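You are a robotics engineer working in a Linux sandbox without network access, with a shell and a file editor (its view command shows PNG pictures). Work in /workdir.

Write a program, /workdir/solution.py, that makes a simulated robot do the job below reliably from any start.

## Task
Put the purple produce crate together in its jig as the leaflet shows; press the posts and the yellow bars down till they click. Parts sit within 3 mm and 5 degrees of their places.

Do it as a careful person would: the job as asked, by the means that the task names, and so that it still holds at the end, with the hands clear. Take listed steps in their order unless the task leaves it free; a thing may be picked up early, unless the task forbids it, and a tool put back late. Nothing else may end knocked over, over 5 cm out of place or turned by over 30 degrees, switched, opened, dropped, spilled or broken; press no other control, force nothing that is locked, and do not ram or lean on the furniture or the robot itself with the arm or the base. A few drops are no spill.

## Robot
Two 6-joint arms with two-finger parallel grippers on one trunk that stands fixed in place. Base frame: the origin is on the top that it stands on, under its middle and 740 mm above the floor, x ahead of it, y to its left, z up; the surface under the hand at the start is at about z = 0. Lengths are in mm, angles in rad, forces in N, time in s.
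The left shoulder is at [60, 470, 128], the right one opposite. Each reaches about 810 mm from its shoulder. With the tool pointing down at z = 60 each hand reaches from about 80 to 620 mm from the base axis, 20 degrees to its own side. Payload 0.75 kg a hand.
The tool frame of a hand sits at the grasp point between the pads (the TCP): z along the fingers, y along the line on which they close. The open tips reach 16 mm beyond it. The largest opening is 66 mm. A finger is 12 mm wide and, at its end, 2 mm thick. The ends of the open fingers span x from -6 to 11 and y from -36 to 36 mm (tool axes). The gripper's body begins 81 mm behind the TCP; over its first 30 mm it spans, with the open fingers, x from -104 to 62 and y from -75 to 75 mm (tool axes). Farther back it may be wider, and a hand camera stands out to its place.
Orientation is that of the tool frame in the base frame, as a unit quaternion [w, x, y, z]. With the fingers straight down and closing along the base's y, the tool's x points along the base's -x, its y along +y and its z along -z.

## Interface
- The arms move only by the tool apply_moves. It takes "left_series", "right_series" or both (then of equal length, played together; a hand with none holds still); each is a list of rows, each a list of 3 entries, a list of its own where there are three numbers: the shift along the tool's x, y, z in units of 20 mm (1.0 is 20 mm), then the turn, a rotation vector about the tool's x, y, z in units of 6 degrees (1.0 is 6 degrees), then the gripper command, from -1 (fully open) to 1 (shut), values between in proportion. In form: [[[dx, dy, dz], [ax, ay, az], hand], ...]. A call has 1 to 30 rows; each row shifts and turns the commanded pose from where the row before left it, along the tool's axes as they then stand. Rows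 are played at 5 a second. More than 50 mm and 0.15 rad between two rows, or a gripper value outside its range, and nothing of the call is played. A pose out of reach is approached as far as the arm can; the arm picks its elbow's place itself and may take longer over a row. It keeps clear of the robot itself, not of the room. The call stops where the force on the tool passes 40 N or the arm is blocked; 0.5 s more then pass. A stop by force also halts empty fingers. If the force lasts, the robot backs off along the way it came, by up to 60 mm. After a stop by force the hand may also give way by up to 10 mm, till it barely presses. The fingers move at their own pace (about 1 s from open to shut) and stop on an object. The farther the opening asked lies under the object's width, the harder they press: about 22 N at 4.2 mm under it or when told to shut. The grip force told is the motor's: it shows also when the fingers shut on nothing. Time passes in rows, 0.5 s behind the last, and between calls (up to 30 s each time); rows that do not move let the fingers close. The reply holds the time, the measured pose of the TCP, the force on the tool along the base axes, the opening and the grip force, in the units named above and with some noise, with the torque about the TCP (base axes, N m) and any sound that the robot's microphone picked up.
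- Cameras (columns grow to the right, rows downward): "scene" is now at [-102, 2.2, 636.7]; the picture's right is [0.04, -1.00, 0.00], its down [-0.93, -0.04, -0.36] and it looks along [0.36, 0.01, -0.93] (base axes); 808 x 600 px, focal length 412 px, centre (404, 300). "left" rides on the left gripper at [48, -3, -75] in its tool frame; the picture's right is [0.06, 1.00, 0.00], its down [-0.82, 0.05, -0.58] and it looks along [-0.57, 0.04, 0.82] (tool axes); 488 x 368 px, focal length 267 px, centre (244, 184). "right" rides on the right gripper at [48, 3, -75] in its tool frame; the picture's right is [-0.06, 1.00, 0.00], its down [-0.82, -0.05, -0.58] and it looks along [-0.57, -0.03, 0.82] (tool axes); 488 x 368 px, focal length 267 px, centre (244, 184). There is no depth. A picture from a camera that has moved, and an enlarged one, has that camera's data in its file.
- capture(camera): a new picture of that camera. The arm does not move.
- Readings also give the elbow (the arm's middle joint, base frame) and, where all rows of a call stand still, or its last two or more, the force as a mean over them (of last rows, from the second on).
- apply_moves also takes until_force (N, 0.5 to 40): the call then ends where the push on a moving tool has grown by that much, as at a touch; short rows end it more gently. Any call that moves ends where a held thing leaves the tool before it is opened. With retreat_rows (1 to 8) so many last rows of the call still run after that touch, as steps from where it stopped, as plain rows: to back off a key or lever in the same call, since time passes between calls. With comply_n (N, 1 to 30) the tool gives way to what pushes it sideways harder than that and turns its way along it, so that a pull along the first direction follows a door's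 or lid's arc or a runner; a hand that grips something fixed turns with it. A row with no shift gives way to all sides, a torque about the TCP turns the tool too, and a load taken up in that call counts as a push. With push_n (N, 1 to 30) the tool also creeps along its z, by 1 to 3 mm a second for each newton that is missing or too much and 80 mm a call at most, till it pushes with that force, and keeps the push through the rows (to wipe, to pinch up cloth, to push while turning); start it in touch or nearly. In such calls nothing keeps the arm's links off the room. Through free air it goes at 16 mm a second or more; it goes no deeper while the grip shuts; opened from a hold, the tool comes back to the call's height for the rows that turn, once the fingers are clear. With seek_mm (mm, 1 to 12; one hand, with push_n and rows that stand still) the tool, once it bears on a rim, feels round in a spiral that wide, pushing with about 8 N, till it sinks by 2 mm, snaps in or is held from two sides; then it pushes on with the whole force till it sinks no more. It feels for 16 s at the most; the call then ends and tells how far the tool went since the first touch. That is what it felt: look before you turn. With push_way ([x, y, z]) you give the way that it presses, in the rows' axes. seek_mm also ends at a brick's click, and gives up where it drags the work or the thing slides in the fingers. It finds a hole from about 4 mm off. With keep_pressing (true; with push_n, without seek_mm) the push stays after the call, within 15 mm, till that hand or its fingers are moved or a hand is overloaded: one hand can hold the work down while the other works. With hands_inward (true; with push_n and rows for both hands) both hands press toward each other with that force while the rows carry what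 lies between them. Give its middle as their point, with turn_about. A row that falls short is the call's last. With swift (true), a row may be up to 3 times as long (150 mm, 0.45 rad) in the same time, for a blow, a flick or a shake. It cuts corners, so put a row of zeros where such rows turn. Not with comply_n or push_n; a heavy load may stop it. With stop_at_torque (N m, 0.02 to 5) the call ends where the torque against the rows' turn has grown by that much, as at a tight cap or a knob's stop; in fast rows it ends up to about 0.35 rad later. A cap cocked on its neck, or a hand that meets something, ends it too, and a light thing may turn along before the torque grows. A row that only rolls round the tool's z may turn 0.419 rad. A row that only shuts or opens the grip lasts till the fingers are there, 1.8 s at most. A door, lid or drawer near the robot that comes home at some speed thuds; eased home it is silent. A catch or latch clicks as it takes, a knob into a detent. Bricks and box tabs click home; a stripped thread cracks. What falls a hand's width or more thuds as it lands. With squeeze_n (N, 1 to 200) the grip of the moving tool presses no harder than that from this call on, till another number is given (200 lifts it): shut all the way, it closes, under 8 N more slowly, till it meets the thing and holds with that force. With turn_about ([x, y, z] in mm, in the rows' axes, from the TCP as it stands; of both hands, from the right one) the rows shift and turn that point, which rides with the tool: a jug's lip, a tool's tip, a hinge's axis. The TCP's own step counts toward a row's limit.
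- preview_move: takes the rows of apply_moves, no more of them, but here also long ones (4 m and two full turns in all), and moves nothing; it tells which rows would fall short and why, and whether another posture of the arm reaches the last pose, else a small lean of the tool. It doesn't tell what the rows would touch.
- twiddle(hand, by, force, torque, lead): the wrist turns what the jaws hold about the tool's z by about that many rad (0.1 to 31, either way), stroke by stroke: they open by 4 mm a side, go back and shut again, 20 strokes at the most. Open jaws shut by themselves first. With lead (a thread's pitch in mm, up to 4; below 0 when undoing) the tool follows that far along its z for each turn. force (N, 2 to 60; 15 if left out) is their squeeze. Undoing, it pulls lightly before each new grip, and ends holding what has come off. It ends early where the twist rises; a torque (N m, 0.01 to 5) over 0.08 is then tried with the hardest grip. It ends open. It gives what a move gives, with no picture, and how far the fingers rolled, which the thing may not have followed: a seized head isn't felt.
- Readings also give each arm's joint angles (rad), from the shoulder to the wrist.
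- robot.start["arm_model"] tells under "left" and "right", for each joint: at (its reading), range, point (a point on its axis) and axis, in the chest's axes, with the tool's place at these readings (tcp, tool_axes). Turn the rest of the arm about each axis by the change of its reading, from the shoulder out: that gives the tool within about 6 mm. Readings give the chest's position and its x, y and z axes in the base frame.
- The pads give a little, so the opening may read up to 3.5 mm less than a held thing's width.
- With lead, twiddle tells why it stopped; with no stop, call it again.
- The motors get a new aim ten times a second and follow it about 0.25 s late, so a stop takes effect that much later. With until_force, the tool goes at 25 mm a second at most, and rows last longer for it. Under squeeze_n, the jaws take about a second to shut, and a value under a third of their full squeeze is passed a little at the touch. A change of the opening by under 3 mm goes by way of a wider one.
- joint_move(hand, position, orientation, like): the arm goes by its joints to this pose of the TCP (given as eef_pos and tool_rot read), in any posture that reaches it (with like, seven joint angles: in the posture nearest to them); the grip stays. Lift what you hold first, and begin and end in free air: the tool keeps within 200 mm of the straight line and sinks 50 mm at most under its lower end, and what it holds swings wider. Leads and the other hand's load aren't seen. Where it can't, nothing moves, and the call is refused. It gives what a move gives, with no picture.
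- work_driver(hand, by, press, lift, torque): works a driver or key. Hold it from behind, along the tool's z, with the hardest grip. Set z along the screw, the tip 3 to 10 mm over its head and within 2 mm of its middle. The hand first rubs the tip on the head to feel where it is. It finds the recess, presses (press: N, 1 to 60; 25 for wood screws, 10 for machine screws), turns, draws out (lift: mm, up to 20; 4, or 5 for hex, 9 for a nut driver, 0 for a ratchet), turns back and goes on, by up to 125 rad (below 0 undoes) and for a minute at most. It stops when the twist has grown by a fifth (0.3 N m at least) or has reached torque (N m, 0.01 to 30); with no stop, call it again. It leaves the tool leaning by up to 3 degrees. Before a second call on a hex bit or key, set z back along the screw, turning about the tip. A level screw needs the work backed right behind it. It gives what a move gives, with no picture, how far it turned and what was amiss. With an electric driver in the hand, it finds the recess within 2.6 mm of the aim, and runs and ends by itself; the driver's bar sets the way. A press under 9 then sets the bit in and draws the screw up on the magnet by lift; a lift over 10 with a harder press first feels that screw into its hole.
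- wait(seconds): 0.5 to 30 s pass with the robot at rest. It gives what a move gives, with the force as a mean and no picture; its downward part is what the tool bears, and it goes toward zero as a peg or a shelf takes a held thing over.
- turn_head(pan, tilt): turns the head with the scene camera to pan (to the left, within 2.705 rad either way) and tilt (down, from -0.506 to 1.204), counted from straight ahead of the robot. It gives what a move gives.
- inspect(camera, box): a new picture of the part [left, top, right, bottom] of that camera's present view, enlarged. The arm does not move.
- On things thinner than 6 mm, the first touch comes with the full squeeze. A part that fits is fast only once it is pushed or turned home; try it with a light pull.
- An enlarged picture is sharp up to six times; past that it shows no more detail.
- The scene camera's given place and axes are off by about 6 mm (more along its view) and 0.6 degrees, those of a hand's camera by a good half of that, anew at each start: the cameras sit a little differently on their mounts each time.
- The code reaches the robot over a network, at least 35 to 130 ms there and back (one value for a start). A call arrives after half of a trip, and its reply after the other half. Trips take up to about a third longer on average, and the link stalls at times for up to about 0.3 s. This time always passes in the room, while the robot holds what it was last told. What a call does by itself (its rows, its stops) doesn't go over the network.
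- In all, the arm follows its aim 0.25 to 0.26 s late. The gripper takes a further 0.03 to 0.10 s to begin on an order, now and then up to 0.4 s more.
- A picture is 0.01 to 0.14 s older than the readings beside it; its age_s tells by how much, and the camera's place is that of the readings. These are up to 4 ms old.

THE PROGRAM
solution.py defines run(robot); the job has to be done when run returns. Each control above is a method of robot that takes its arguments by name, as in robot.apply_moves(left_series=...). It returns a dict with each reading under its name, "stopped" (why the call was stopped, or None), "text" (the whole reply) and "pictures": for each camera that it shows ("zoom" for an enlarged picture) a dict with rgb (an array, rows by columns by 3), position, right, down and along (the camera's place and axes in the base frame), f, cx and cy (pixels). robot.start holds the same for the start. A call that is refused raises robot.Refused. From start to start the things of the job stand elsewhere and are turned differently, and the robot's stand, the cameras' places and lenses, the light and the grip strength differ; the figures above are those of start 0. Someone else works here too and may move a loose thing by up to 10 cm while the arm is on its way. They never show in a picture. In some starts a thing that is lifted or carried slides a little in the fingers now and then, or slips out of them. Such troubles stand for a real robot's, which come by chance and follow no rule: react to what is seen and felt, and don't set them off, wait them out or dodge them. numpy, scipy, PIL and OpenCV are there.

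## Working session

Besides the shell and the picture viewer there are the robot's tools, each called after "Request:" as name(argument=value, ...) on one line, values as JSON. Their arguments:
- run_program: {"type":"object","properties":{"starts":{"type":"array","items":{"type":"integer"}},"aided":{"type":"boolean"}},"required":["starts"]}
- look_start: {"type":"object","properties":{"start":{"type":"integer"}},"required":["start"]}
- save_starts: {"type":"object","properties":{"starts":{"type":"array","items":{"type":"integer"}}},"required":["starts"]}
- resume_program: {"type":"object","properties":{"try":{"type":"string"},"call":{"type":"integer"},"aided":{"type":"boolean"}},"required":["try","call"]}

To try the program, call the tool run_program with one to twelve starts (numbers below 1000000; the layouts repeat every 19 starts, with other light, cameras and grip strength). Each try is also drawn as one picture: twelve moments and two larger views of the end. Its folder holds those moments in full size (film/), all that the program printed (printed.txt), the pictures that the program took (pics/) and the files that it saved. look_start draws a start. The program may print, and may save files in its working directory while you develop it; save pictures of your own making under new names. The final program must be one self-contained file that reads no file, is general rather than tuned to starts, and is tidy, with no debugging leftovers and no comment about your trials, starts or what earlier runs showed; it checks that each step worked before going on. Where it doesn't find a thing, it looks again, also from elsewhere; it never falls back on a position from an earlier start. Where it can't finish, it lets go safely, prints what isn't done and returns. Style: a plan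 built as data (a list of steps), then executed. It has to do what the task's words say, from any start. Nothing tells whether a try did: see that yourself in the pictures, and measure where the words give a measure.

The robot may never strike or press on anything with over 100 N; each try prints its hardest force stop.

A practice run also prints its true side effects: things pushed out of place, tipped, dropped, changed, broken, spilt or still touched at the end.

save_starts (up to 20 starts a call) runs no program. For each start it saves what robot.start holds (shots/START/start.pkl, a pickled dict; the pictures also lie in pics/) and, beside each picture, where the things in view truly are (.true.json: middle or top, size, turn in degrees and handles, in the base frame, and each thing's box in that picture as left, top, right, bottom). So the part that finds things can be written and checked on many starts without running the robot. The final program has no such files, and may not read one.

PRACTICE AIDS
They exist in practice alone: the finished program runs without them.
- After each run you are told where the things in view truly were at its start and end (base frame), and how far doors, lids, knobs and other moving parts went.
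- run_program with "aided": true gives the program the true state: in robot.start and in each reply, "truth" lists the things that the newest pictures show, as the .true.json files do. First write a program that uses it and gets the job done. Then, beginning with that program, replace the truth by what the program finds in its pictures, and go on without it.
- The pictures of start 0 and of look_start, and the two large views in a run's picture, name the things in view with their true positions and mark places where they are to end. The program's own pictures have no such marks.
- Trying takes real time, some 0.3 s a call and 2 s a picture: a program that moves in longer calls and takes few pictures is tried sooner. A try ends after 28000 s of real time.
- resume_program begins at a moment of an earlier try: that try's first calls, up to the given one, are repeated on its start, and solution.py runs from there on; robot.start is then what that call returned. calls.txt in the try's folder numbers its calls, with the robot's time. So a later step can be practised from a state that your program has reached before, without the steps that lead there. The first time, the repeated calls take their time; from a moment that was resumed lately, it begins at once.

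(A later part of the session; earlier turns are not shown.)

```bash
cd /workdir && wc -l src/*.py && cat src/e_eyes.py
```

```text
   102 src/a_geom.py
   249 src/b_shapes.py
   412 src/c_fit.py
   355 src/d_arm.py
    70 src/dev.py
   416 src/e_eyes.py
   294 src/f_grasps.py
   242 src/g_skills.py
   259 src/h_fit.py
    72 src/harness.py
  2471 total

# ---------------------------------------------------------------- looking

FLOOR_PLAY = spread((0.7, 0.7, 0.01), (0.01, 0.01, 0.3))
SURE = 0.6  # a match at which the search for a stray part ends

# Points of a part at which its colour shows while it stands in its holder.
INNER = {"post": lattice((-9, 9), (-9, 9), (35, 70, 105)),
         "long wall": lattice(np.linspace(-104, 104, 7), [0], (40, 70, 92)),
         "short wall": lattice(np.linspace(-64, 64, 5), [0], (40, 70, 92))}

# The outcome of a fit: all poses, the covariance of each hand that looked, and how well each thing matches.
Finding = namedtuple("Finding", "poses doubts match")


class Bench:
    """The robot, its cameras and what is known of the things on the table."""

    def __init__(self, robot):
        self.robot = robot
        self.arms = {}
        self.arms.update({side: Arm(robot, side, self.arms) for side in ("left", "right")})
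        self.lens = {name: View(picture) for name, picture in robot.start["pictures"].items()}
        self.scene_error = np.eye(4)
        self.poses = {"scene": self.lens["scene"].told}
        self.stocked = set(KIT)  # still in their holders or, the bars, as they were laid out
        self.haunts = {name: [] for name in KIT}  # the places that each part was taken from or carried to
        self.failed = []  # poses of the tool at which taking a part was begun and not finished
        self.placed = {}  # each part of the crate with its pose on the floor
        self.before = None  # the latest picture of the table with all parts accounted for

    def view(self, camera, points=None, margin=8):
        """A new picture, enlarged about these points if any are given."""
        if points is None:
            return View(self.robot.capture(camera=camera)["pictures"][camera])
        lens = self.lens[camera]
        eye = self.poses["scene"] if camera == "scene" else self.arms[camera].tool @ self.arms[camera].mount
        at = lens.pixels(carry(inv(eye), points))
        low, high = at.min(0) - margin, at.max(0) + margin
        size = lens.size * np.clip(((high - low) / lens.size).max(), 1 / 6, 1)
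        low = np.clip((low + high - size) / 2, 0, lens.size - size)
        box = [int(round(v)) for v in np.r_[low, low + size]]
        return View(self.robot.inspect(camera=camera, box=box)["pictures"]["zoom"])

    def close_up(self, name, camera="scene", margin=8):
        return self.view(camera, carry(self.poses[name], shape_of(name).corners()), margin)

    def state(self):
        """All poses, with those of the hands, their cameras and what they hold brought up to date."""
        for side, arm in self.arms.items():
            self.poses[side] = arm.tool
            self.poses[side + " camera"] = arm.tool @ arm.mount
            self.poses[side + " forearm"] = arm.forearm()
            if arm.load:
                self.poses[arm.load] = arm.tool @ arm.hold
        self.poses.update({name: self.poses["floor"] @ place for name, place in self.placed.items()})
        return dict(self.poses)

    def things(self):
        """The parts and their holders, as far as their places are known."""
        return [name for name in [*KIT, "floor", "block", "stand"] if name in self.poses]

    def sight(self, view, camera, name):
        cover = [(shape_of(other), other) for other in self.things() if other != name]
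        for side, arm in self.arms.items():
            cover += [(arm.seen_by(camera), side), (FOREARM, side + " forearm")]
        return Sight(view, camera if camera == "scene" else camera + " camera", shape_of(name), name, cover)

    # -- the floor and the hands

    def find_floor(self):
        """Finds the crate's floor, and from it where the scene camera truly is."""
        whole = self.view("scene")
        poses = dict(self.state(), floor=shift(200, 0, FLOOR_TOP))
        sights = [self.sight(whole, "scene", "floor")]
        trials = around(poses["floor"], (0, 100, 4), (1, 120, 4), (5, 16 * DEG, 2 * DEG))
        fits = [polish(sights, poses, "floor", start, spread(8, 1), (6, 4, 3))
                for start in hunt(sights, poses, "floor", trials)]
        poses = max(fits, key=sights[0].match)
        halves = [carry(poses["floor"], [(x, y, 0) for x in (-110, 110) for y in ys]) for ys in ((-155, 0), (0, 155))]
        sights = [self.sight(self.view("scene", half), "scene", "floor") for half in halves]
        poses = fit(poses, ["floor"], sights, reaches=(8, 4))[0]
        ties = [(None, "floor", level(poses["floor"], FLOOR_TOP), spread((50, 50, 0.01), (0.001, 0.001, 20))),
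                (None, "scene", whole.told, spread(6, 0.6))]
        poses = fit(poses, ["floor", "scene"], sights, ties, (8, 4, 3, 3))[0]
        if min(s.match(poses) for s in sights) < 0.55:
            return False
        self.poses.update(floor=poses["floor"], scene=poses["scene"])
        self.scene_error = inv(whole.told) @ poses["scene"]
        return True

    def find_leaflet(self):
        """Finds the leaflet, which leans back behind the jig.  Unseen, it is taken to be as near as it can be."""
        lean, nearest = turn(y=28 * DEG), level(self.poses["floor"], 0) @ shift(130)
        poses = dict(self.state(), leaflet=nearest @ shift(70) @ lean)
        sights = [self.sight(self.view("scene"), "scene", "leaflet")]
        trials = around(nearest @ shift(70), (0, 70, 4), (1, 200, 5), (5, 15 * DEG, 1.5 * DEG)) @ lean
        fits = [polish(sights, poses, "leaflet", start, spread(4, 1), (6, 4, 3))
                for start in hunt(sights, poses, "leaflet", trials, keep=6)]
        poses = max(fits, key=sights[0].match)
        note('find_leaflet', sights[0].match(poses), six(poses["leaflet"]))
        self.poses["leaflet"] = poses["leaflet"] if sights[0].match(poses) > 0.55 else nearest @ lean

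    def find_fingers(self, arm):
        """Finds where the hand's camera sits, from the fingertips in its picture."""
        view = self.view(arm.side, carry(arm.tool, [(0, -45, 20), (0, 45, 20), (15, 0, -10)]))
        sights = [Sight(view, "eye", fingers_shape(arm.opening), "tool", solid=False)]
        poses, ties = dict(tool=np.eye(4), eye=arm.mount), [(None, "eye", arm.mount, spread(4, 0.35))]
        trials = around(arm.mount, (0, 9, 1), (1, 9, 1), (2, 12, 1.5))
        poses = max((fit(dict(poses, eye=t), ["eye"], sights, ties, (12, 8, 4, 3))[0]
                     for t in hunt(sights, poses, "eye", trials, 5)), key=sights[0].match)
        note('find_fingers', arm.side, sights[0].match(poses), six(inv(arm.mount) @ poses["eye"])); show(sights, poses, 'fingers')
        if sights[0].match(poses) < 0.55:
            return False
        arm.mount = poses["eye"]
        return True

    def find_hand(self, arm, view):
        """Finds the hand from its picture of the crate, knowing little beforehand."""
        eye, poses, doubt = arm.side + " camera", self.state(), arm.uncertainty()
        crate = joined([self.sight(view, arm.side, name) for name in ["floor", *self.placed]], poses, "floor")
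        if len(crate.edges) < 40:
            return False
        sights = [Sight(view, eye, crate, "floor", solid=False)]
        wide = np.clip(3 * np.sqrt(np.diag(doubt))[3:], 1.5 * DEG, 10 * DEG)
        step = wide.max() / 12
        wrist = around(arm.tool @ shift(z=-200), (3, wide[0], step), (4, wide[1], step), (5, wide[2], 2 * step))
        ties = [(arm.side, eye, arm.mount, RIGID), (None, arm.side, arm.tool, np.linalg.inv(doubt))]
        fits = [fit({**poses, eye: t, arm.side: t @ inv(arm.mount)}, [arm.side, eye], sights, ties, (10, 6, 4, 3))
                for t in [poses[eye]] + hunt(sights, poses, eye, wrist @ shift(z=200) @ arm.mount, 5, 3)]
        poses, covariance = max(fits, key=lambda f: sights[0].match(f[0]))
        note('find_hand', arm.side, [sights[0].match(f[0]) for f in fits], six(inv(arm.tool) @ poses[arm.side]))
        if sights[0].match(poses) < 0.5:
            return False
        arm.learn(poses[arm.side], covariance[:6, :6])
        return True

    def crate(self):
        """What there is of the crate, with how far each part may be from where it was."""
        return {"floor": FLOOR_PLAY, **{name: spread(0.3, 0.2) for name in self.placed}}

    def observe(self, worker, things, views, reaches=(12, 6, 4, 3), fair=True):
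        """Fits the hands that took these pictures, what they hold and the things named.

        `things` tells for each how well it is known; `views` has a picture by camera.  The
        working hand is also searched for farther off, for the play in its joints."""
        poses, free, ties, names = self.state(), [], [], list(things)
        for arm in (self.arms[side] for side in views if side in self.arms):
            free += [arm.side, arm.side + " camera"]
            ties += [(None, arm.side, arm.tool, np.linalg.inv(arm.uncertainty())),
                     (arm.side, arm.side + " camera", arm.mount, RIGID)]
            if arm.load:
                names.append(arm.load)
                ties.append((arm.side, arm.load, arm.hold, spread((2, 0.4, 2), (1.5, 3, 1.5))))
        ties += [("floor", name, self.placed[name], known) if name in self.placed else (None, name, poses[name], known)
                 for name, known in things.items()]
        sights = [self.sight(view, camera, name) for camera, view in views.items() for name in names]
        riders = [name for name in (worker.side, worker.side + " camera", worker.load) if name]
        telling = [sight for sight in sights if (sight.camera in riders) != (sight.body in riders)]
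        fits = [fit(poses, free + names, sights, ties, reaches)]
        trials = around(worker.tool, (0, 12, 1.5), (1, 12, 1.5), (2, 6, 3))
        for tool in hunt(telling, poses, worker.side, trials, 5, 2, riders):
            if apart(fits[0][0][worker.side], tool) > 3:
                moved = {name: tool @ inv(worker.tool) @ poses[name] for name in riders}
                fits.append(fit({**poses, **moved}, free + names, sights, ties, (7, 5, 4, 3)))
        scores = [agreement(telling, found) for found, _ in fits]
        note('   observe', scores, [six(inv(worker.tool) @ f[0][worker.side])[:3].round(1).tolist() for f in fits], 'JUMP' * int(np.argmax([scores[0] + 0.03, *scores[1:]]) > 0))
        poses, covariance = fits[np.argmax([scores[0] + 0.03, *scores[1:]])]
        doubts = {name: covariance[6 * i:6 * i + 6, 6 * i:6 * i + 6]
                  for i, name in enumerate(free) if name in self.arms}
        global LAST; LAST = sights  # DEV
        return Finding(poses, doubts, matches(sights, poses, fair))

    def accept(self, finding):
        show(LAST, finding.poses, 'ok')  # DEV
        for side, doubt in finding.doubts.items():
            arm = self.arms[side]
            arm.learn(finding.poses[side], doubt)
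            if arm.load:
                arm.hold = inv(finding.poses[side]) @ finding.poses[arm.load]
        self.poses.update(finding.poses)

    def search_hold(self, arm, views, poses, swings, changes):
        """Searches for where a part may have slid to in the fingers, after these swings and
        these changes of its pose along its own axes.  Returns the best hold and its match."""
        name, tool = arm.load, poses[arm.side]
        sights = [self.sight(view, camera, name) for camera, view in views.items()]
        fall = tool[:3, :3].T @ -Z + 0.1 * Z
        pinch = tool @ shift(z=5) @ turn(y=np.arctan2(fall[0], fall[2]))
        slides = around(shift(z=24), (0, 6, 2), (2, 36, 1.5), (4, 15 * DEG, 1.5 * DEG))
        fits = []
        for swing, change in product(swings, changes):
            swung = turn(y=swing * DEG) @ inv(pinch) @ poses[name] @ change
            for start in hunt(sights, {**poses, name: pinch @ swung}, name, pinch @ slides @ swung, 5, 3):
                fits.append(polish(sights, poses, name, start, spread(2, 2), (8, 5, 3)))
        match, found = max(((matches(sights, found)[name], found) for found in fits), key=by_first)
        return inv(tool) @ found[name], match

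    # -- the loose parts

    def refine(self, names, view, known):
        """Fits parts to a picture of the scene camera.  Returns the poses and the matches."""
        sights = [self.sight(view, "scene", name) for name in names]
        poses = self.state()
        poses = fit(poses, names, sights, [(None, name, poses[name], known) for name in names], (10, 6, 4, 3))[0]
        return poses, matches(sights, poses)

    def find_holder(self, holder, names, whole):
        """Finds the block of posts or the stand of walls.  Returns how well each of its parts matches."""
        corners = np.vstack([carry(KIT[name][2], shape_of(name).corners()) for name in names])
        if holder in self.poses:
            view = self.view("scene", carry(self.poses[holder], corners), 14)
            poses, match = self.refine(names, view, spread((1, 1, 0.2), (1, 0.5, 1)))
            note('stock', match)
            if min(match.values()) > 0.6 and all(apart(self.poses[name], poses[name]) < 3 for name in names):
                self.poses.update({name: poses[name] for name in names})
                return match
        known = dict(self.poses)
        colour, height, side = ("wood", 15, -1) if holder == "block" else ("purple", 60, 1)
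        expected = known[holder][1, 3] if holder in known else 280 * side
        patches = blobs(whole, known["scene"], colour, height, 700, 29)
        for patch in sorted(patches, key=lambda points: abs(points[:, 1].mean() - expected))[:3]:
            best = self.holder_trials(holder, names, whole, patch)
            view = self.view("scene", carry(best[0], corners), 14)
            starts = distinct(best, lambda t: np.vstack([(t @ KIT[name][2])[:3, 3] for name in names]), 4)
            results = [self.fit_holder(holder, names, start, lean, view)
                       for start in starts for lean in ((0,) if holder == "block" else (3.3 * DEG, -3.3 * DEG))]
            poses, match = max(results, key=lambda result: sum(result[1].values()))
            note('find_holder', holder, [np.mean(list(r[1].values())) for r in results], match, six(poses[holder]))
            self.poses = dict(known)
            in_crate = any(self.overlaps(name, poses[name], self.placed) for name in names)
            if np.mean(list(match.values())) > 0.5 and not in_crate:
                self.poses.update({name: poses[name] for name in [holder, *names]})
                return match
        return dict.fromkeys(names, 0.0)

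    def holder_trials(self, holder, names, whole, patch):
        """Poses about a patch at which a holder and its parts show their colours, the best first."""
        camera, reach = self.poses["scene"], 36 if holder == "block" else 48
        centre = shift(*(patch[:, :2].min(0) + patch[:, :2].max(0)) / 2)
        trials = around(centre, (0, reach, 3), (1, reach, 3), (5, np.pi, 3 * DEG))
        if holder == "stand":
            trials = trials @ shift(*-np.mean([KIT[name][2][:2, 3] for name in names], 0))

        def showing(colour, points):
            return coloured(whole, camera, trials, points, colour)

        shares = showing(colour_of(names[0]), np.vstack([carry(KIT[name][2], INNER[kind_of(name)]) for name in names]))
        if holder == "block":
            shares += 0.5 * showing("wood", lattice((-46, 0, 46), (-46, 0, 46), [12]))
        else:
            shares -= 0.3 * showing("purple", [carry(KIT[name][2], (end * (shape_of(name).boxes[0, 1, 0] + 6), 0, 90))
                                               for name in names for end in (1, -1)])
            shares += 0.1 * showing("wood", lattice((-50, 0, 50), (-78, -44, 0, 44, 78), [30]))
        return trials[np.argsort(-shares)[:1500]]

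    def fit_holder(self, holder, names, start, lean, view):
        """Fits a holder's parts, leaning so in it, first all as one and then each by itself."""
        places = {name: KIT[name][2] @ shift(z=11) @ turn(x=lean) @ shift(z=-11) for name in names}
        self.poses.update({name: start @ place for name, place in places.items()}, **{holder: start})
        poses = self.state()
        sights = [self.sight(view, "scene", name) for name in names]
        whole = Sight(view, "scene", joined(sights, poses, holder), holder, solid=False)
        trials = around(start, (0, 7 if holder == "block" else 14, 1), (1, 7, 1), (5, 6 * DEG, DEG))
        start = hunt([whole], poses, holder, trials, 4, 1)[0]
        poses.update({name: start @ place for name, place in places.items()}, **{holder: start})
        slack = spread((1, 1, 0.2), (1, 1, 2)) if holder == "block" else spread((6, 1, 0.2), (1.5, 0.2, 0.5))
        for known, reaches in ((spread(0.2, 0.2), (8, 5)), (slack, (6, 4, 3))):
            ties = [(None, holder, start, spread((10, 10, 0.2), (0.05, 0.05, 10)))]
            ties += [(holder, name, places[name], known) for name in names]
            poses = fit(poses, [holder, *names], sights, ties, reaches)[0]
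        for name, sight in zip(names, sights):
            if holder == "stand" and sight.match(poses) < 0.7:  # a wall may have slid or tipped over in its slot
                pivot = poses[holder] @ KIT[name][2] @ shift(z=11)
                trials = around(pivot, (0, 24, 1.5), (1, 7.5, 1.5), (3, 9 * DEG, 1.5 * DEG)) @ shift(z=-11)
                fits = [polish([sight], poses, name, trial, slack, (6, 4, 3))
                        for trial in hunt([sight], poses, name, trials, 4, 2)]
                poses = max([poses, *fits], key=sight.match)
        return poses, matches(sights, poses)

    def find_bars(self, names, whole):
        """Finds the bars that lie on the table, and returns how well each matches."""
        match = dict.fromkeys(names, 0.0)
        for name in names:
            self.poses.pop(name, None)
        for patch in blobs(whole, self.poses["scene"], "yellow", BAR_THICKNESS, 2500):
            (x, y), (a, b), angle = cv2.minAreaRect(np.float32(patch[:, :2]))
            name = next((name for name in names if name not in self.poses), None)
            if name and 140 < max(a, b) < 205 and min(a, b) < 50:
                self.poses[name] = shift(x, y) @ turn(z=(angle + 90 * (b > a)) * DEG)
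                view = self.close_up(name)
                trials = around(self.poses[name], (0, 20, 1), (1, 6, 1), (5, 3 * DEG, 0.5 * DEG))
                self.poses[name] = hunt([self.sight(view, "scene", name)], self.state(), name, trials, 5, 1)[0]
                poses, found = self.refine([name], view, spread((5, 5, 0.05), (0.05, 0.05, 5)))
                note('find_bar', found[name], six(poses[name]))
                del self.poses[name]
                if found[name] > 0.5:
                    self.poses[name], match[name] = poses[name], found[name]
        return match

    def take_stock(self, holder):
        """Finds the parts that should be in a holder (None for the bars); one that is not there counts as lost."""
        names, whole = [name for name in KIT if name in self.stocked and KIT[name][1] == holder], self.view("scene")
        if names:
            match = self.find_holder(holder, names, whole) if holder else self.find_bars(names, whole)
            self.stocked -= {name for name in names if match[name] < 0.4}
            if not self.stocked.issuperset(names): note('NOT IN STOCK', match)  # DEV
        if self.stocked.issuperset(names) and all(name in self.poses for name in KIT):
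            self.before = whole

    def overlaps(self, name, place, others):
        """Whether a good share of a part at this pose would be inside the ground or inside these other parts."""
        xs, _, zs = np.linspace(*shape_of(name).corners()[[0, -1]], 9)[1:-1].T
        core = carry(place, lattice(xs, (-1.5, 1.5), zs))
        solids = [(shape_of(other), self.poses[other]) for other in others if other != name]
        solids.append((GROUND, self.poses["floor"]))
        return np.any([shape.holds(carry(inv(at), core)) for shape, at in solids], 0).mean() > 0.2

    def clue(self, camera, colour):
        view, poses = self.view(camera), self.state()
        things = [(shape_of(name), poses[name], colour_of(name)) for name in self.things()]
        things += [(arm.seen_by(camera), arm.tool, "black") for arm in self.arms.values()]
        things.append((LEAFLET, poses["leaflet"], colour))
        if camera == "scene":
            return Clue(view, poses["scene"], colour, things, self.before)
        self.find_hand(self.arms[camera], view)
        return Clue(view, self.state()[camera + " camera"], colour, things)

    def at_rest(self, name, rough, eye, faces=(0, 1, 2)):
        """A part put flat on the crate's floor or on the table, with one of these
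        axes upright, so that from this eye its middle is seen where it was."""
        shape = shape_of(name)
        up = max((sign * rough[:3, axis] for axis in faces for sign in (1, -1)), key=lambda axis: axis[2])
        righting = turn(*np.cross(up, Z) / np.sinc(np.arccos(min(up[2], 1)) / np.pi))
        flat = righting @ pose(axes=rough[:3, :3]) @ shift(*-shape.middle())
        height, ray = -carry(flat, shape.corners())[:, 2].min(), carry(rough, shape.middle()) - eye
        on_floor, on_table = (eye + ray * (ground + height - eye[2]) / ray[2] for ground in (FLOOR_TOP, 0))
        return pose(on_floor if self.over_floor(on_floor) else on_table) @ flat

    def over_floor(self, point):
        return np.all(np.abs(carry(inv(self.poses["floor"]), point)[:2]) < (95, 135))

    def fit_stray(self, name, starts):
        """Tries these poses of a part against close pictures of all cameras.  Returns the best match and its pose."""
        self.poses[name] = starts[0]
        views = {camera: self.close_up(name, camera, 20) for camera in self.lens}
        sights = [self.sight(view, camera, name) for camera, view in views.items()]
        poses, middle, results = self.state(), shape_of(name).middle(), []
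        del self.poses[name]

        def search(start, *spans, yaw=0):
            centre = pose(carry(start, middle))
            start = centre @ turn(z=yaw * DEG) @ inv(centre) @ start
            start = hunt(sights, {**poses, name: start}, name, around(centre, *spans) @ inv(centre) @ start, 7, 1)[0]
            found = polish(sights, poses, name, start, spread(8, 8), (16, 12, 8, 5, 3))
            possible = not self.overlaps(name, found[name], self.poses.keys() & KIT.keys())
            results.append((possible * matches(sights, found, least=40)[name], found[name]))
            return start

        for start in starts:
            flat = self.at_rest(name, start, poses["scene"][:3, 3])
            for yaw in (0, 30, -30) if kind_of(name) == "post" and abs(flat[2, 2]) > 0.5 else (0,):
                search(flat, (0, 18, 1.5), (1, 18, 1.5), (5, 15 * DEG, 2.5 * DEG), yaw=yaw)
            for first, reach, step in ((0, 9, 1.5), (3, 14 * DEG, 2 * DEG), (0, 6, 1.5)):
                start = search(start, *[(first + axis, reach, step) for axis in range(3)])
        best = max(results, key=by_first)
        note('fit_stray', name, sorted([r[0] for r in results])[::-4], best[0], six(best[1] @ shift(*middle))); show(sights, {**poses, name: best[1]}, 'stray')
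        return best

    def find_stray(self, name, clues):
        """Finds a part however it lies: where the clues point, or else at a place it came from or was bound for."""
        middle, best = pose(shape_of(name).middle()), (0.0, None)
        starts = [found @ inv(middle) @ flip for found in fit_outline(clues, shape_of(name)) for flip in flips(name)]
        starts += self.haunts[name][-2:]
        while starts and best[0] < SURE:
            near = [apart(start @ middle, starts[0] @ middle) < 60 for start in starts]
            best = max(best, self.fit_stray(name, [start for start, close in zip(starts, near) if close]), key=by_first)
            starts = [start for start, close in zip(starts, near) if not close]
        return best

    def find_loose(self, name):
        """Finds a part that has been put down, dropped or moved; if need be the hands go and look from above."""
        if name in self.poses:
            known = spread((3, 3, 0.1), (0.1, 0.1, 5)) if lean_of(self.poses[name]) < 2 * DEG else spread(1, 1)
            poses, match = self.refine([name], self.close_up(name), known)
            note('rested', name, match, six(inv(self.poses[name]) @ poses[name]))
            if match[name] > 0.55:
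                self.poses[name] = poses[name]
                return True
            self.haunts[name].append(self.poses.pop(name))
        for arm in self.arms.values():
            arm.fingers(66)
        clues = [self.clue(camera, colour_of(name)) for camera in self.lens]
        best = self.find_stray(name, clues)
        for (x, y, yaw), arm in product(((200, 60, 90), (60, 260, 45), (260, 330, 90)), self.arms.values()):
            lookout = shift(x, y * arm.sign, 235) @ turn(z=-arm.sign * yaw * DEG) @ DOWN @ turn(y=12 * DEG)
            if best[0] < SURE and arm.strain(lookout) < 20:
                arm.travel(lookout)
                best = max(best, self.find_stray(name, [*clues, self.clue(arm.side, colour_of(name))]), key=by_first)
                arm.park()
        if best[0] > 0.45:
            self.poses[name] = best[1]
        return name in self.poses

    def locate(self, kind):
        """The parts of this kind that can be taken next, freshly found.  One that has strayed comes first."""
        names = [name for name in KIT if kind_of(name) == kind and name not in self.placed]
        if self.stocked.issuperset(names):
            self.take_stock(KIT[names[0]][1])
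        for name in sorted(set(names) - self.stocked, key=lambda name: (name in self.poses, name)):
            if self.find_loose(name):
                return [name]
        names = [name for name in names if name in self.stocked and name in self.poses]
        if not names:
            raise Trouble(f"no {kind} is to be seen")
        return names
```

```bash
cd /workdir && cat src/c_fit.py && cat tmp/t11.py && cat tmp/t44.py
```

```text
# ---------------------------------------------------------------- pictures

class View:
    """A picture with its lens; `told` is the camera's pose as the robot reads it."""

    def __init__(self, picture):
        self.rgb = np.asarray(picture["rgb"])
        self.f = float(picture["f"])
        self.centre = np.array([picture["cx"], picture["cy"]], float) - 0.5
        axes = np.column_stack([picture["right"], picture["down"], picture["along"]])
        self.told = pose(picture["position"], Rotation.from_matrix(axes).as_matrix())
        self.size = np.array(self.rgb.shape[1::-1])
        self.tone = cv2.GaussianBlur(np.sqrt(self.rgb.astype(np.float32) + 8) * 16, (0, 0), 0.7)

    def pixels(self, points):
        """Pixels of points that are given in the camera's frame."""
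        return points[..., :2] / np.maximum(points[..., 2:], 1.0) * self.f + self.centre

    def rays(self, pixels):
        flat = (np.asarray(pixels, float) - self.centre) / self.f
        return np.concatenate([flat, np.ones_like(flat[..., :1])], -1)

    def on_level(self, camera, pixels, z):
        """Where the rays of these pixels meet the level z."""
        way = self.rays(pixels) @ camera[:3, :3].T
        return camera[:3, 3] + way * ((z - camera[2, 3]) / way[..., 2:])

    def inside(self, pixels, margin=0):
        return np.all((pixels >= margin) & (pixels <= self.size - 1 - margin), -1)


def sample(image, pixels):
    flat = pixels.reshape(len(pixels), -1, 2).astype(np.float32)
    values = cv2.remap(image, flat, None, cv2.INTER_LINEAR, borderMode=cv2.BORDER_REPLICATE)
    return values.reshape(pixels.shape[:-1] + image.shape[2:])


def entry(eye, ways, boxes, grow=0.0):
    """At how many times its length each ray enters one of the boxes (rows of low and high corner)."""
    ways = np.float32(np.where(np.abs(ways) < 1e-9, 1e-9, ways).T.copy()[:, None])
    a = np.float32(boxes[:, 0] - grow - eye).T[..., None] / ways
    b = np.float32(boxes[:, 1] + grow - eye).T[..., None] / ways
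    enter, leave = np.minimum(a, b).max(0), np.maximum(a, b).min(0)
    return np.where((enter < leave) & (leave > 0), enter, 1e4).min(0)


def blocked(eye, points, boxes, grow=0.0):
    return entry(eye, points - eye, boxes, grow) < 1


class Sight:
    """One shape in one picture.  `camera` and `body` name poses; `cover` lists
    (shape, pose name) of what may stand in front of it."""

    def __init__(self, view, camera, shape, body, cover=(), solid=True):
        self.view, self.camera, self.shape, self.body = view, camera, shape, body
        self.cover, self.solid = cover, solid

    def choose(self, poses):
        """Picks the points of the shape's edges that the camera can see."""
        seen = inv(poses[self.camera]) @ poses[self.body]
        eye = inv(seen)[:3, 3]
        scale = self.view.f / max(np.linalg.norm(eye), 60.0)
        points, ways, darks = self.shape.edge_points(eye, np.clip(11 / scale, 1.5, 8.0))
        local = carry(seen, points)
        keep = self.view.inside(self.view.pixels(local), 5) & (local[:, 2] > 15)
        keep &= np.linalg.norm(np.cross(ways, points - eye), axis=1) > 0.2 * np.linalg.norm(points - eye, axis=1)
        if self.solid:
            keep &= ~blocked(eye, points, self.shape.boxes, -0.45)
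        for shape, name in self.cover:
            into = inv(poses[name]) @ poses[self.body]
            keep &= ~blocked(carry(into, eye), carry(into, points), shape.boxes, shape.halo)
        self.points, self.ways, self.darks = points[keep], ways[keep], darks[keep]
        self.runs = np.eye(3)[np.abs(self.ways).argmax(1)]  # the axis along which each point's edge runs

    def project(self, poses):
        seen = inv(poses[self.camera]) @ poses[self.body]
        local = carry(seen, self.points)
        at = self.view.pixels(local)
        along = self.view.pixels(carry(seen, self.points + 0.1 * self.ways)) - at
        along /= np.linalg.norm(along, axis=1, keepdims=True) + 1e-12
        return seen, local, at, along, along[:, ::-1] * [1, -1]

    def search(self, poses, reach):
        """Finds the steps in tone across each edge point, within `reach` pixels."""
        self.choose(poses)
        if not len(self.points):
            return
        seen, _, at, along, across = self.project(poses)
        darker = np.sum((self.view.pixels(carry(seen, self.points + 0.1 * self.darks)) - at) * across, 1)
        steps = np.arange(-int(reach) - 3, int(reach) + 4)
        grid = (at[:, None, None] + across[:, None, None] * steps[:, None, None]
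                + along[:, None, None] * np.array([-3.0, -1.5, 0, 1.5, 3.0])[:, None])
        profile = sample(self.view.tone, grid).mean(2)
        slope = (profile[:, 2:] - profile[:, :-2]) / 2
        grey = slope @ np.array([0.3, 0.5, 0.2], np.float32)
        strength = np.sqrt(grey ** 2 + 0.5 * ((slope - grey[..., None]) ** 2).mean(2))
        strength *= darker[:, None] * grey <= 0
        left, mid, right = strength[:, :-2], strength[:, 1:-1], strength[:, 2:]
        near = cv2.dilate(strength.astype(np.float32), np.ones((1, 7), np.uint8))[:, 1:-1]
        peak = (mid > left) & (mid >= right) & (mid > 0.45 * near)
        where = steps[2:-2] + 0.5 * (left - right) / np.minimum(left - 2 * mid + right, -1e-6) * peak
        self.trust = peak * np.clip((mid - 0.7) / 3.0, 0, 1)
        self.found = where + np.sum(at * across, 1)[:, None]
        self.across = across

    def misses(self, poses, width):
        """How far each point lies from its edge in pixels, and what that is worth."""
        seen, local, at, _, _ = self.project(poses)
        gaps = self.found - np.sum(at * self.across, 1)[:, None]
        worth = self.trust / (1 + (gaps / width) ** 2) ** 2
        best = worth.argmax(1)
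        index = np.arange(len(best))
        return seen, local, gaps[index, best], worth[index, best]

    def equations(self, poses, width):
        seen, local, gap, worth = self.misses(poses, width)
        depth = local[:, 2:]
        inward = -np.sum(self.across * local[:, :2], 1) / depth[:, 0]
        pull = np.column_stack([self.across, inward]) * self.view.f / depth
        own = pull @ seen[:3, :3]
        slopes = {self.camera: -np.hstack([pull, np.cross(local, pull)]),
                  self.body: np.hstack([own, np.cross(self.points, own)])}
        return slopes, gap, worth / (2 * max(width, 1.0)) ** 2

    def tally(self, poses):
        """For the edges along each axis: how many points the picture bears out, and how many are in view."""
        self.search(poses, 4)
        worth = self.misses(poses, 1.5)[3] if len(self.points) else np.zeros(0)
        return np.array([worth @ self.runs, self.runs.sum(0)])

    def match(self, poses):
        return matches([self], poses)[self.body]


def fair_shares(counts):
    """Weights by which a few short edges across count as much as many long ones along."""
    return np.minimum(counts, 30) / np.maximum(counts, 1)


def matches(sights, poses, fair=True, least=10):
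    """For each thing, the share of its visible edges (of `least` points at least) that the pictures bear out."""
    sums, shares = {}, {}
    for sight in sights:
        sums[sight.body] = sums.get(sight.body, 0) + sight.tally(poses)
    for name, (good, counts) in sums.items():
        weights = fair_shares(counts) if fair else np.ones(3)
        shares[name] = good @ weights / max(counts @ weights, least)
    return shares


def agreement(sights, poses):
    """The share of all visible edges that the pictures bear out."""
    good, count = sum(sight.tally(poses) for sight in sights).sum(1)
    return good / max(count, 10)


def spread(mm, degrees):
    """Inverse variances of a pose that is known to within so much."""
    sigma = np.r_[np.broadcast_to(mm, 3), np.broadcast_to(degrees, 3) * DEG]
    return np.diag(1 / sigma ** 2)


RIGID = spread(0.01, 0.001)


def adjoint(a):
    axes, p = a[:3, :3], a[:3, 3]
    cross = np.array([[0, -p[2], p[1]], [p[2], 0, -p[0]], [-p[1], p[0], 0]])
    return np.block([[axes, cross @ axes], [np.zeros((3, 3)), axes]])


def fit(poses, free, sights, ties=(), reaches=(12, 6, 3)):
    """Moves the free poses until the shapes' edges lie on those of the pictures.

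    A tie (a, b, expected, weights) says that pose b, seen from pose a (None for
    the base), is about `expected`.  Returns the poses and their covariance."""
    poses = dict(poses)
    slot = {name: slice(6 * i, 6 * i + 6) for i, name in enumerate(free)}
    count = 6 * len(free)
    for reach in reaches:
        for sight in sights:
            sight.search(poses, reach)
        for width in (0.7, 0.5, 0.35, 0.3):
            normal, pull = np.eye(count) * 1e-6, np.zeros(count)
            for sight in sights:
                if len(sight.points):
                    slopes, gap, worth = sight.equations(poses, max(width * reach, 0.8))
                    rows = np.zeros((len(gap), count))
                    for name in slopes.keys() & slot.keys():
                        rows[:, slot[name]] = slopes[name]
                    normal += rows.T @ (rows * worth[:, None])
                    pull += rows.T @ (gap * worth)
            for a, b, expected, weights in ties:
                now = poses[b] if a is None else inv(poses[a]) @ poses[b]
                rows = np.zeros((6, count))
                if b in slot:
                    rows[:, slot[b]] = np.eye(6)
                if a in slot:
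                    rows[:, slot[a]] = -adjoint(inv(now))
                normal += rows.T @ weights @ rows
                pull += rows.T @ weights @ offset(now, expected)
            step = np.linalg.solve(normal, pull)
            for name in free:
                poses[name] = nudge(poses[name], step[slot[name]])
    return poses, np.linalg.inv(normal)


def polish(sights, poses, name, start, known, reaches):
    """Fits one pose alone, from a start that is known so well.  Returns all poses."""
    return fit({**poses, name: start}, [name], sights, [(None, name, start, known)], reaches)[0]


@lru_cache(4)
def edge_maps(view, blur):
    """For each of eight directions, how near each pixel is to an edge across it."""
    dx, dy = (cv2.Sobel(view.tone, cv2.CV_32F, a, 1 - a, scale=0.125) for a in (1, 0))
    maps = []
    for angle in np.arange(8) * np.pi / 8:
        c, s = np.float32(np.cos(angle)), np.float32(np.sin(angle))
        across, along = np.abs(dx * c + dy * s).max(2), np.abs(dy * c - dx * s).max(2)
        edge = np.clip((across - 1.5 * along - 0.7) / 4, 0, 1)
        wide = cv2.dilate(edge, np.ones((int(blur) | 1,) * 2, np.uint8))
        maps.append(cv2.GaussianBlur(wide, (0, 0), blur / 2) - 0.6 * cv2.GaussianBlur(wide, (0, 0), 3 * blur))
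    return np.array(maps)


def hunt(sights, poses, name, trials, blur=3.0, keep=4, riders=()):
    """The best few of many trial values of one pose, judged by the edges.  The poses `riders` move with it."""
    trials = np.array(trials)
    scores = np.zeros(len(trials))
    for sight in sights:
        sight.choose(poses)
        if not len(sight.points):
            continue
        maps = edge_maps(sight.view, blur)
        thin = np.concatenate([index[::1 + len(index) // 100] for index in map(np.flatnonzero, sight.runs.T)])
        points, ways = sight.points[thin], sight.ways[thin]
        shares = sight.runs[thin] @ fair_shares(sight.runs[thin].sum(0))
        camera, body = (trials @ (inv(poses[name]) @ poses[n]) if n in (name, *riders) else poses[n]
                        for n in (sight.camera, sight.body))
        seen = np.linalg.inv(camera) @ body
        for part in np.array_split(np.arange(len(trials)), 1 + len(trials) // 1000):
            axes = seen[part, :3, :3].transpose(0, 2, 1)
            local = points @ axes + seen[part, None, :3, 3]
            at = sight.view.pixels(local)
            along = sight.view.pixels(local + 0.1 * ways @ axes) - at
            bins = np.round(np.arctan2(along[..., 0], -along[..., 1]) * 8 / np.pi).astype(int) % 8
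            x, y = np.clip(np.round(at), 0, sight.view.size - 1).astype(int).transpose(2, 0, 1)
            scores[part] += (maps[bins, y, x] * sight.view.inside(at)) @ shares
    best = []
    for index in np.argsort(-scores)[:300]:
        if all(apart(other, trials[index], 200) > 7 for other in best):
            best.append(trials[index])
            if len(best) == keep:
                break
    return best


def has_slid(sight, poses):
    """Whether a long thing is seen better some way along its length, where its long edges fit just as well."""
    name, match = sight.body, sight.match(poses)
    if match > 0.7:
        return False
    start = hunt([sight], poses, name, around(poses[name], (0, 110, 1.5), (1, 4.5, 1.5)), 4, 1)[0]
    found = polish([sight], poses, name, start, spread(2, 2), (8, 5, 3))
    note('   has_slid', name, offset(poses[name], found[name])[0], sight.match(found), match)
    return abs(offset(poses[name], found[name])[0]) > 8 and sight.match(found) > match + 0.15


def around(centre, *spans):
    """Poses on a grid about a pose; each span is (axis 0 to 5, half width, step)."""
    grids = np.meshgrid(*[np.arange(-round(w / s), round(w / s) + 1) * s for _, w, s in spans])
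    steps = np.zeros((grids[0].size, 6))
    for (axis, _, _), grid in zip(spans, grids):
        steps[:, axis] = grid.ravel()
    return centre @ moves(steps)


def colour_mask(view, colour):
    hue, saturation, value = cv2.split(cv2.cvtColor(cv2.GaussianBlur(view.rgb, (0, 0), 1.0), cv2.COLOR_RGB2HSV))
    return {"purple": (hue > 122) & (hue < 150) & (saturation > 70) & (value > 20),
            "yellow": (hue > 18) & (hue < 34) & (saturation > 130) & (value > 70),
            "wood": (hue > 6) & (hue < 20) & (saturation > 85) & (value > 40),
            "black": (saturation < 110) & (value < 85)}[colour].astype(np.uint8)


def blobs(view, camera, colour, z, least, gap=5):
    """The patches of a colour, as points on the level z; the largest first.
    Those within `gap` pixels of each other count as one."""
    mask = cv2.morphologyEx(colour_mask(view, colour), cv2.MORPH_OPEN, np.ones((2, 2), np.uint8))
    count, labels = cv2.connectedComponents(cv2.dilate(mask, np.ones((gap, gap), np.uint8)))
    labels *= mask
    found = []
    for label in range(1, count):
        points = view.on_level(camera, np.argwhere(labels == label)[:, ::-1], z)
        area = np.sum((np.linalg.norm(points - camera[:3, 3], axis=1) / view.f) ** 2)
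        if area > least and np.abs(points[:, :2].mean(0) - (200, 0)).max() < 600:
            found.append((area, points))
    return [points for _, points in sorted(found, key=lambda item: -item[0])]


def coloured(view, camera, trials, points, colour):
    """For each trial pose, the share of these points of the thing that show the colour."""
    mask = cv2.GaussianBlur(colour_mask(view, colour).astype(np.float32), (0, 0), 1.5)
    seen = (inv(camera) @ trials).astype(np.float32)
    shares = []
    for part in np.array_split(seen, 1 + len(seen) // 4000):
        at = view.pixels(np.float32(points) @ part[:, :3, :3].transpose(0, 2, 1) + part[:, None, :3, 3])
        shares.append((sample(mask, at) * view.inside(at)).mean(1))
    return np.concatenate(shares)


def joined(sights, poses, name):
    """One shape, in the frame of the pose `name`, of all the edge points that these sights see."""
    edges = []
    for sight in sights:
        sight.choose(poses)
        into = inv(poses[name]) @ poses[sight.body]
        edges += [edge(*carry(into, (p - 0.2 * w, p + 0.2 * w))) for p, w in zip(sight.points, sight.ways)]
    return Shape(edges)


def distinct(trials, landmarks, count):
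    """The first few trials whose landmarks, in any order, differ by some millimetres."""
    kept = []
    for trial in trials:
        marks = landmarks(trial)
        if all(np.linalg.norm(marks[:, None] - old, axis=2).min(1).max() > 8 for _, old in kept):
            kept.append((trial, marks))
            if len(kept) == count:
                break
    return [trial for trial, _ in kept]



class Clue:
    """What a picture tells of where a stray part of some colour can be.

    `things` lists the shape, pose and colour of all that is known to be there;
    `before` is a picture from the same place, taken before the part strayed."""

    def __init__(self, view, camera, colour, things, before=None):
        self.view, self.camera = view, camera
        pixels = np.stack(np.meshgrid(*[np.arange(0.5, length, 2) for length in view.size]), -1)
        ways = view.rays(pixels).reshape(-1, 3) @ camera[:3, :3].T
        depths = np.array([entry(carry(inv(place), camera[:3, 3]), ways @ place[:3, :3], shape.boxes, 1.5)
                           for shape, place, _ in things])
        alike = np.array([other == colour for _, _, other in things])[depths.argmin(0)] & (depths.min(0) < 2000)
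        coarse = np.float32([depths.min(0), alike]).reshape(2, *pixels.shape[:2])
        self.depth, alike = (cv2.resize(image, view.size, interpolation=cv2.INTER_NEAREST) for image in coarse)
        alike = cv2.dilate(alike, np.ones((5, 5), np.uint8)) > 0
        if before is None:
            worth = np.where(alike, 0, 0.3 if colour == "black" else 0.6)
        else:
            change = np.clip((np.abs(view.tone - before.tone).max(2) - 5) / 8, -0.3, 1)
            worth = np.where(alike, np.minimum(change, 0.5), change if colour == "black" else 1)
        shown = cv2.morphologyEx(colour_mask(view, colour), cv2.MORPH_CLOSE, np.ones((5, 5), np.uint8))
        self.worth = cv2.GaussianBlur(np.float32(np.where(shown, worth, -1)), (0, 0), 1.2)

    def seeds(self, count, chance):
        """Points over the table, at any likely height, that lie behind promising pixels."""
        pixels = np.argwhere(self.worth > 0.2)[:, ::-1]
        if not len(pixels):
            return np.zeros((0, 3))
        pixels, heights = chance.choice(pixels, 8 * count), chance.triangular(0, 10, 140, (8 * count, 1))
        points = self.view.on_level(self.camera, pixels, heights)
        return points[over_table(points)][:count]

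    def scores(self, trials, points, normals):
        """How much of what is promising each trial pose covers, less what it should not cover."""
        seen = np.float32(inv(self.camera) @ trials)
        axes = seen[:, :3, :3].transpose(0, 2, 1)
        local = points @ axes + seen[:, None, :3, 3]
        area = np.maximum(-np.sum(normals @ axes * local, 2), 0) / np.linalg.norm(local, axis=2)
        at = self.view.pixels(local)
        shown = self.view.inside(at) & (sample(self.depth, at) > local[..., 2] - 8)
        return np.sum(area * np.where(shown, sample(self.worth, at), -0.05), 1)


def over_table(points):
    return (np.abs(points[:, 0] - 220) < 300) & (np.abs(points[:, 1]) < 600)


def fit_outline(clues, shape):
    """Poses at which a shape covers what the clues point to, the best first, by climbing from many random ones."""
    chance, (points, normals) = np.random.default_rng(0), shape.facets()

    def scores(trials):
        lowest = (trials[:, 2, :3] @ points.T).min(1) + trials[:, 2, 3]
        parts = np.array_split(trials, 1 + len(trials) // 3000)
        return (sum(np.concatenate([clue.scores(part, points, normals) for part in parts]) for clue in clues)
                + np.minimum(lowest + 2, 0) / 40 - np.maximum(lowest, 0) / 1500)

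    seeds = np.vstack([clue.seeds(2000, chance) for clue in clues])
    if not len(seeds):
        return []
    faces, yaws = chance.integers(0, 2, len(seeds)) * np.pi / 2, chance.uniform(0, np.pi, len(seeds))
    flat = Rotation.from_euler("xz", np.column_stack([faces, yaws]))
    anyhow = Rotation.random(len(seeds), random_state=0)
    trials = moves(np.vstack([np.hstack([seeds, turns.as_rotvec()]) for turns in (flat, anyhow)]))
    trials = trials[np.argsort(-scores(trials))[:80]]
    for count, size in zip((80, 80, 80, 60, 60, 40, 40, 30, 30, 30, 30, 30), np.geomspace(18, 1.5, 12)):
        steps = chance.normal(size=(count, 50, 6)) * size * np.r_[[1] * 3, [DEG] * 3]
        steps *= chance.uniform(0.2, 1, (count, 50, 1))
        steps[:, 0] = 0
        young = trials[:count, None] @ moves(steps.reshape(-1, 6)).reshape(count, 50, 4, 4)
        worth = scores(young.reshape(-1, 4, 4)).reshape(count, 50)
        trials = young[np.arange(count), worth.argmax(1)][np.argsort(-worth.max(1))]
    note('outline', np.sort(worth.max(1))[::-5])
    return distinct(trials, lambda trial: carry(trial, shape.corners() - shape.middle()), 5)
import sys,time; sys.path[:0]=['/workdir','/workdir/src']
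import lib
from lib import *; from dev import *
if len(sys.argv)>3: lib.note=lambda *a:None
for s in range(int(sys.argv[1]),int(sys.argv[2])):
    r=Fake(s); b=Bench(r); t=time.time()
    ok=[b.find_floor(),b.take_stock('block'),b.take_stock('stand'),b.take_stock(None)]; ok=[ok[0],len(b.stocked)]
    f=[x for x in r.truth if x['name']=='crate floor'][0]; W=shift(*f['centre'][:2],24)@inv(b.poses['floor'])
    err=[]
    for n in KIT:
        if n in b.poses:
            c=carry(W@b.poses[n],(0,0,{'post':61,'bar':10}.get(kind_of(n),47)))
            err.append(min(np.linalg.norm(c-x['centre']) for x in r.truth if kind_of(n).split()[0] in x['name']))
    print(s,ok,np.round(err,1),round(time.time()-t),flush=True)
import sys; sys.path[:0]=['/workdir','/workdir/src']
import lib,dev,cv2
from lib import *
p=dev.load('runs/033_start200/pics/013_scene.png'); v=View(p)
m=np.dstack([colour_mask(v,'wood'),colour_mask(v,'black'),colour_mask(v,'purple')])*255
dev.tile([v.rgb,m],2,'tmp/a.png',(640,475))
hsv=cv2.cvtColor(cv2.GaussianBlur(v.rgb,(0,0),1.0),cv2.COLOR_RGB2HSV)
for q in [(213,-256,70),(274,-253,70),(215,-318,70),(277,-315,90),(200,-280,18),(245,-330,18),(245,-285,18)]:
    a=v.pixels(carry(inv(v.told),q)).round().astype(int); print(q,a,hsv[a[1],a[0]],v.rgb[a[1],a[0]])
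for q in blobs(v,v.told,'wood',15,700,29): print(len(q),q[:,:2].min(0),q[:,:2].max(0))
```

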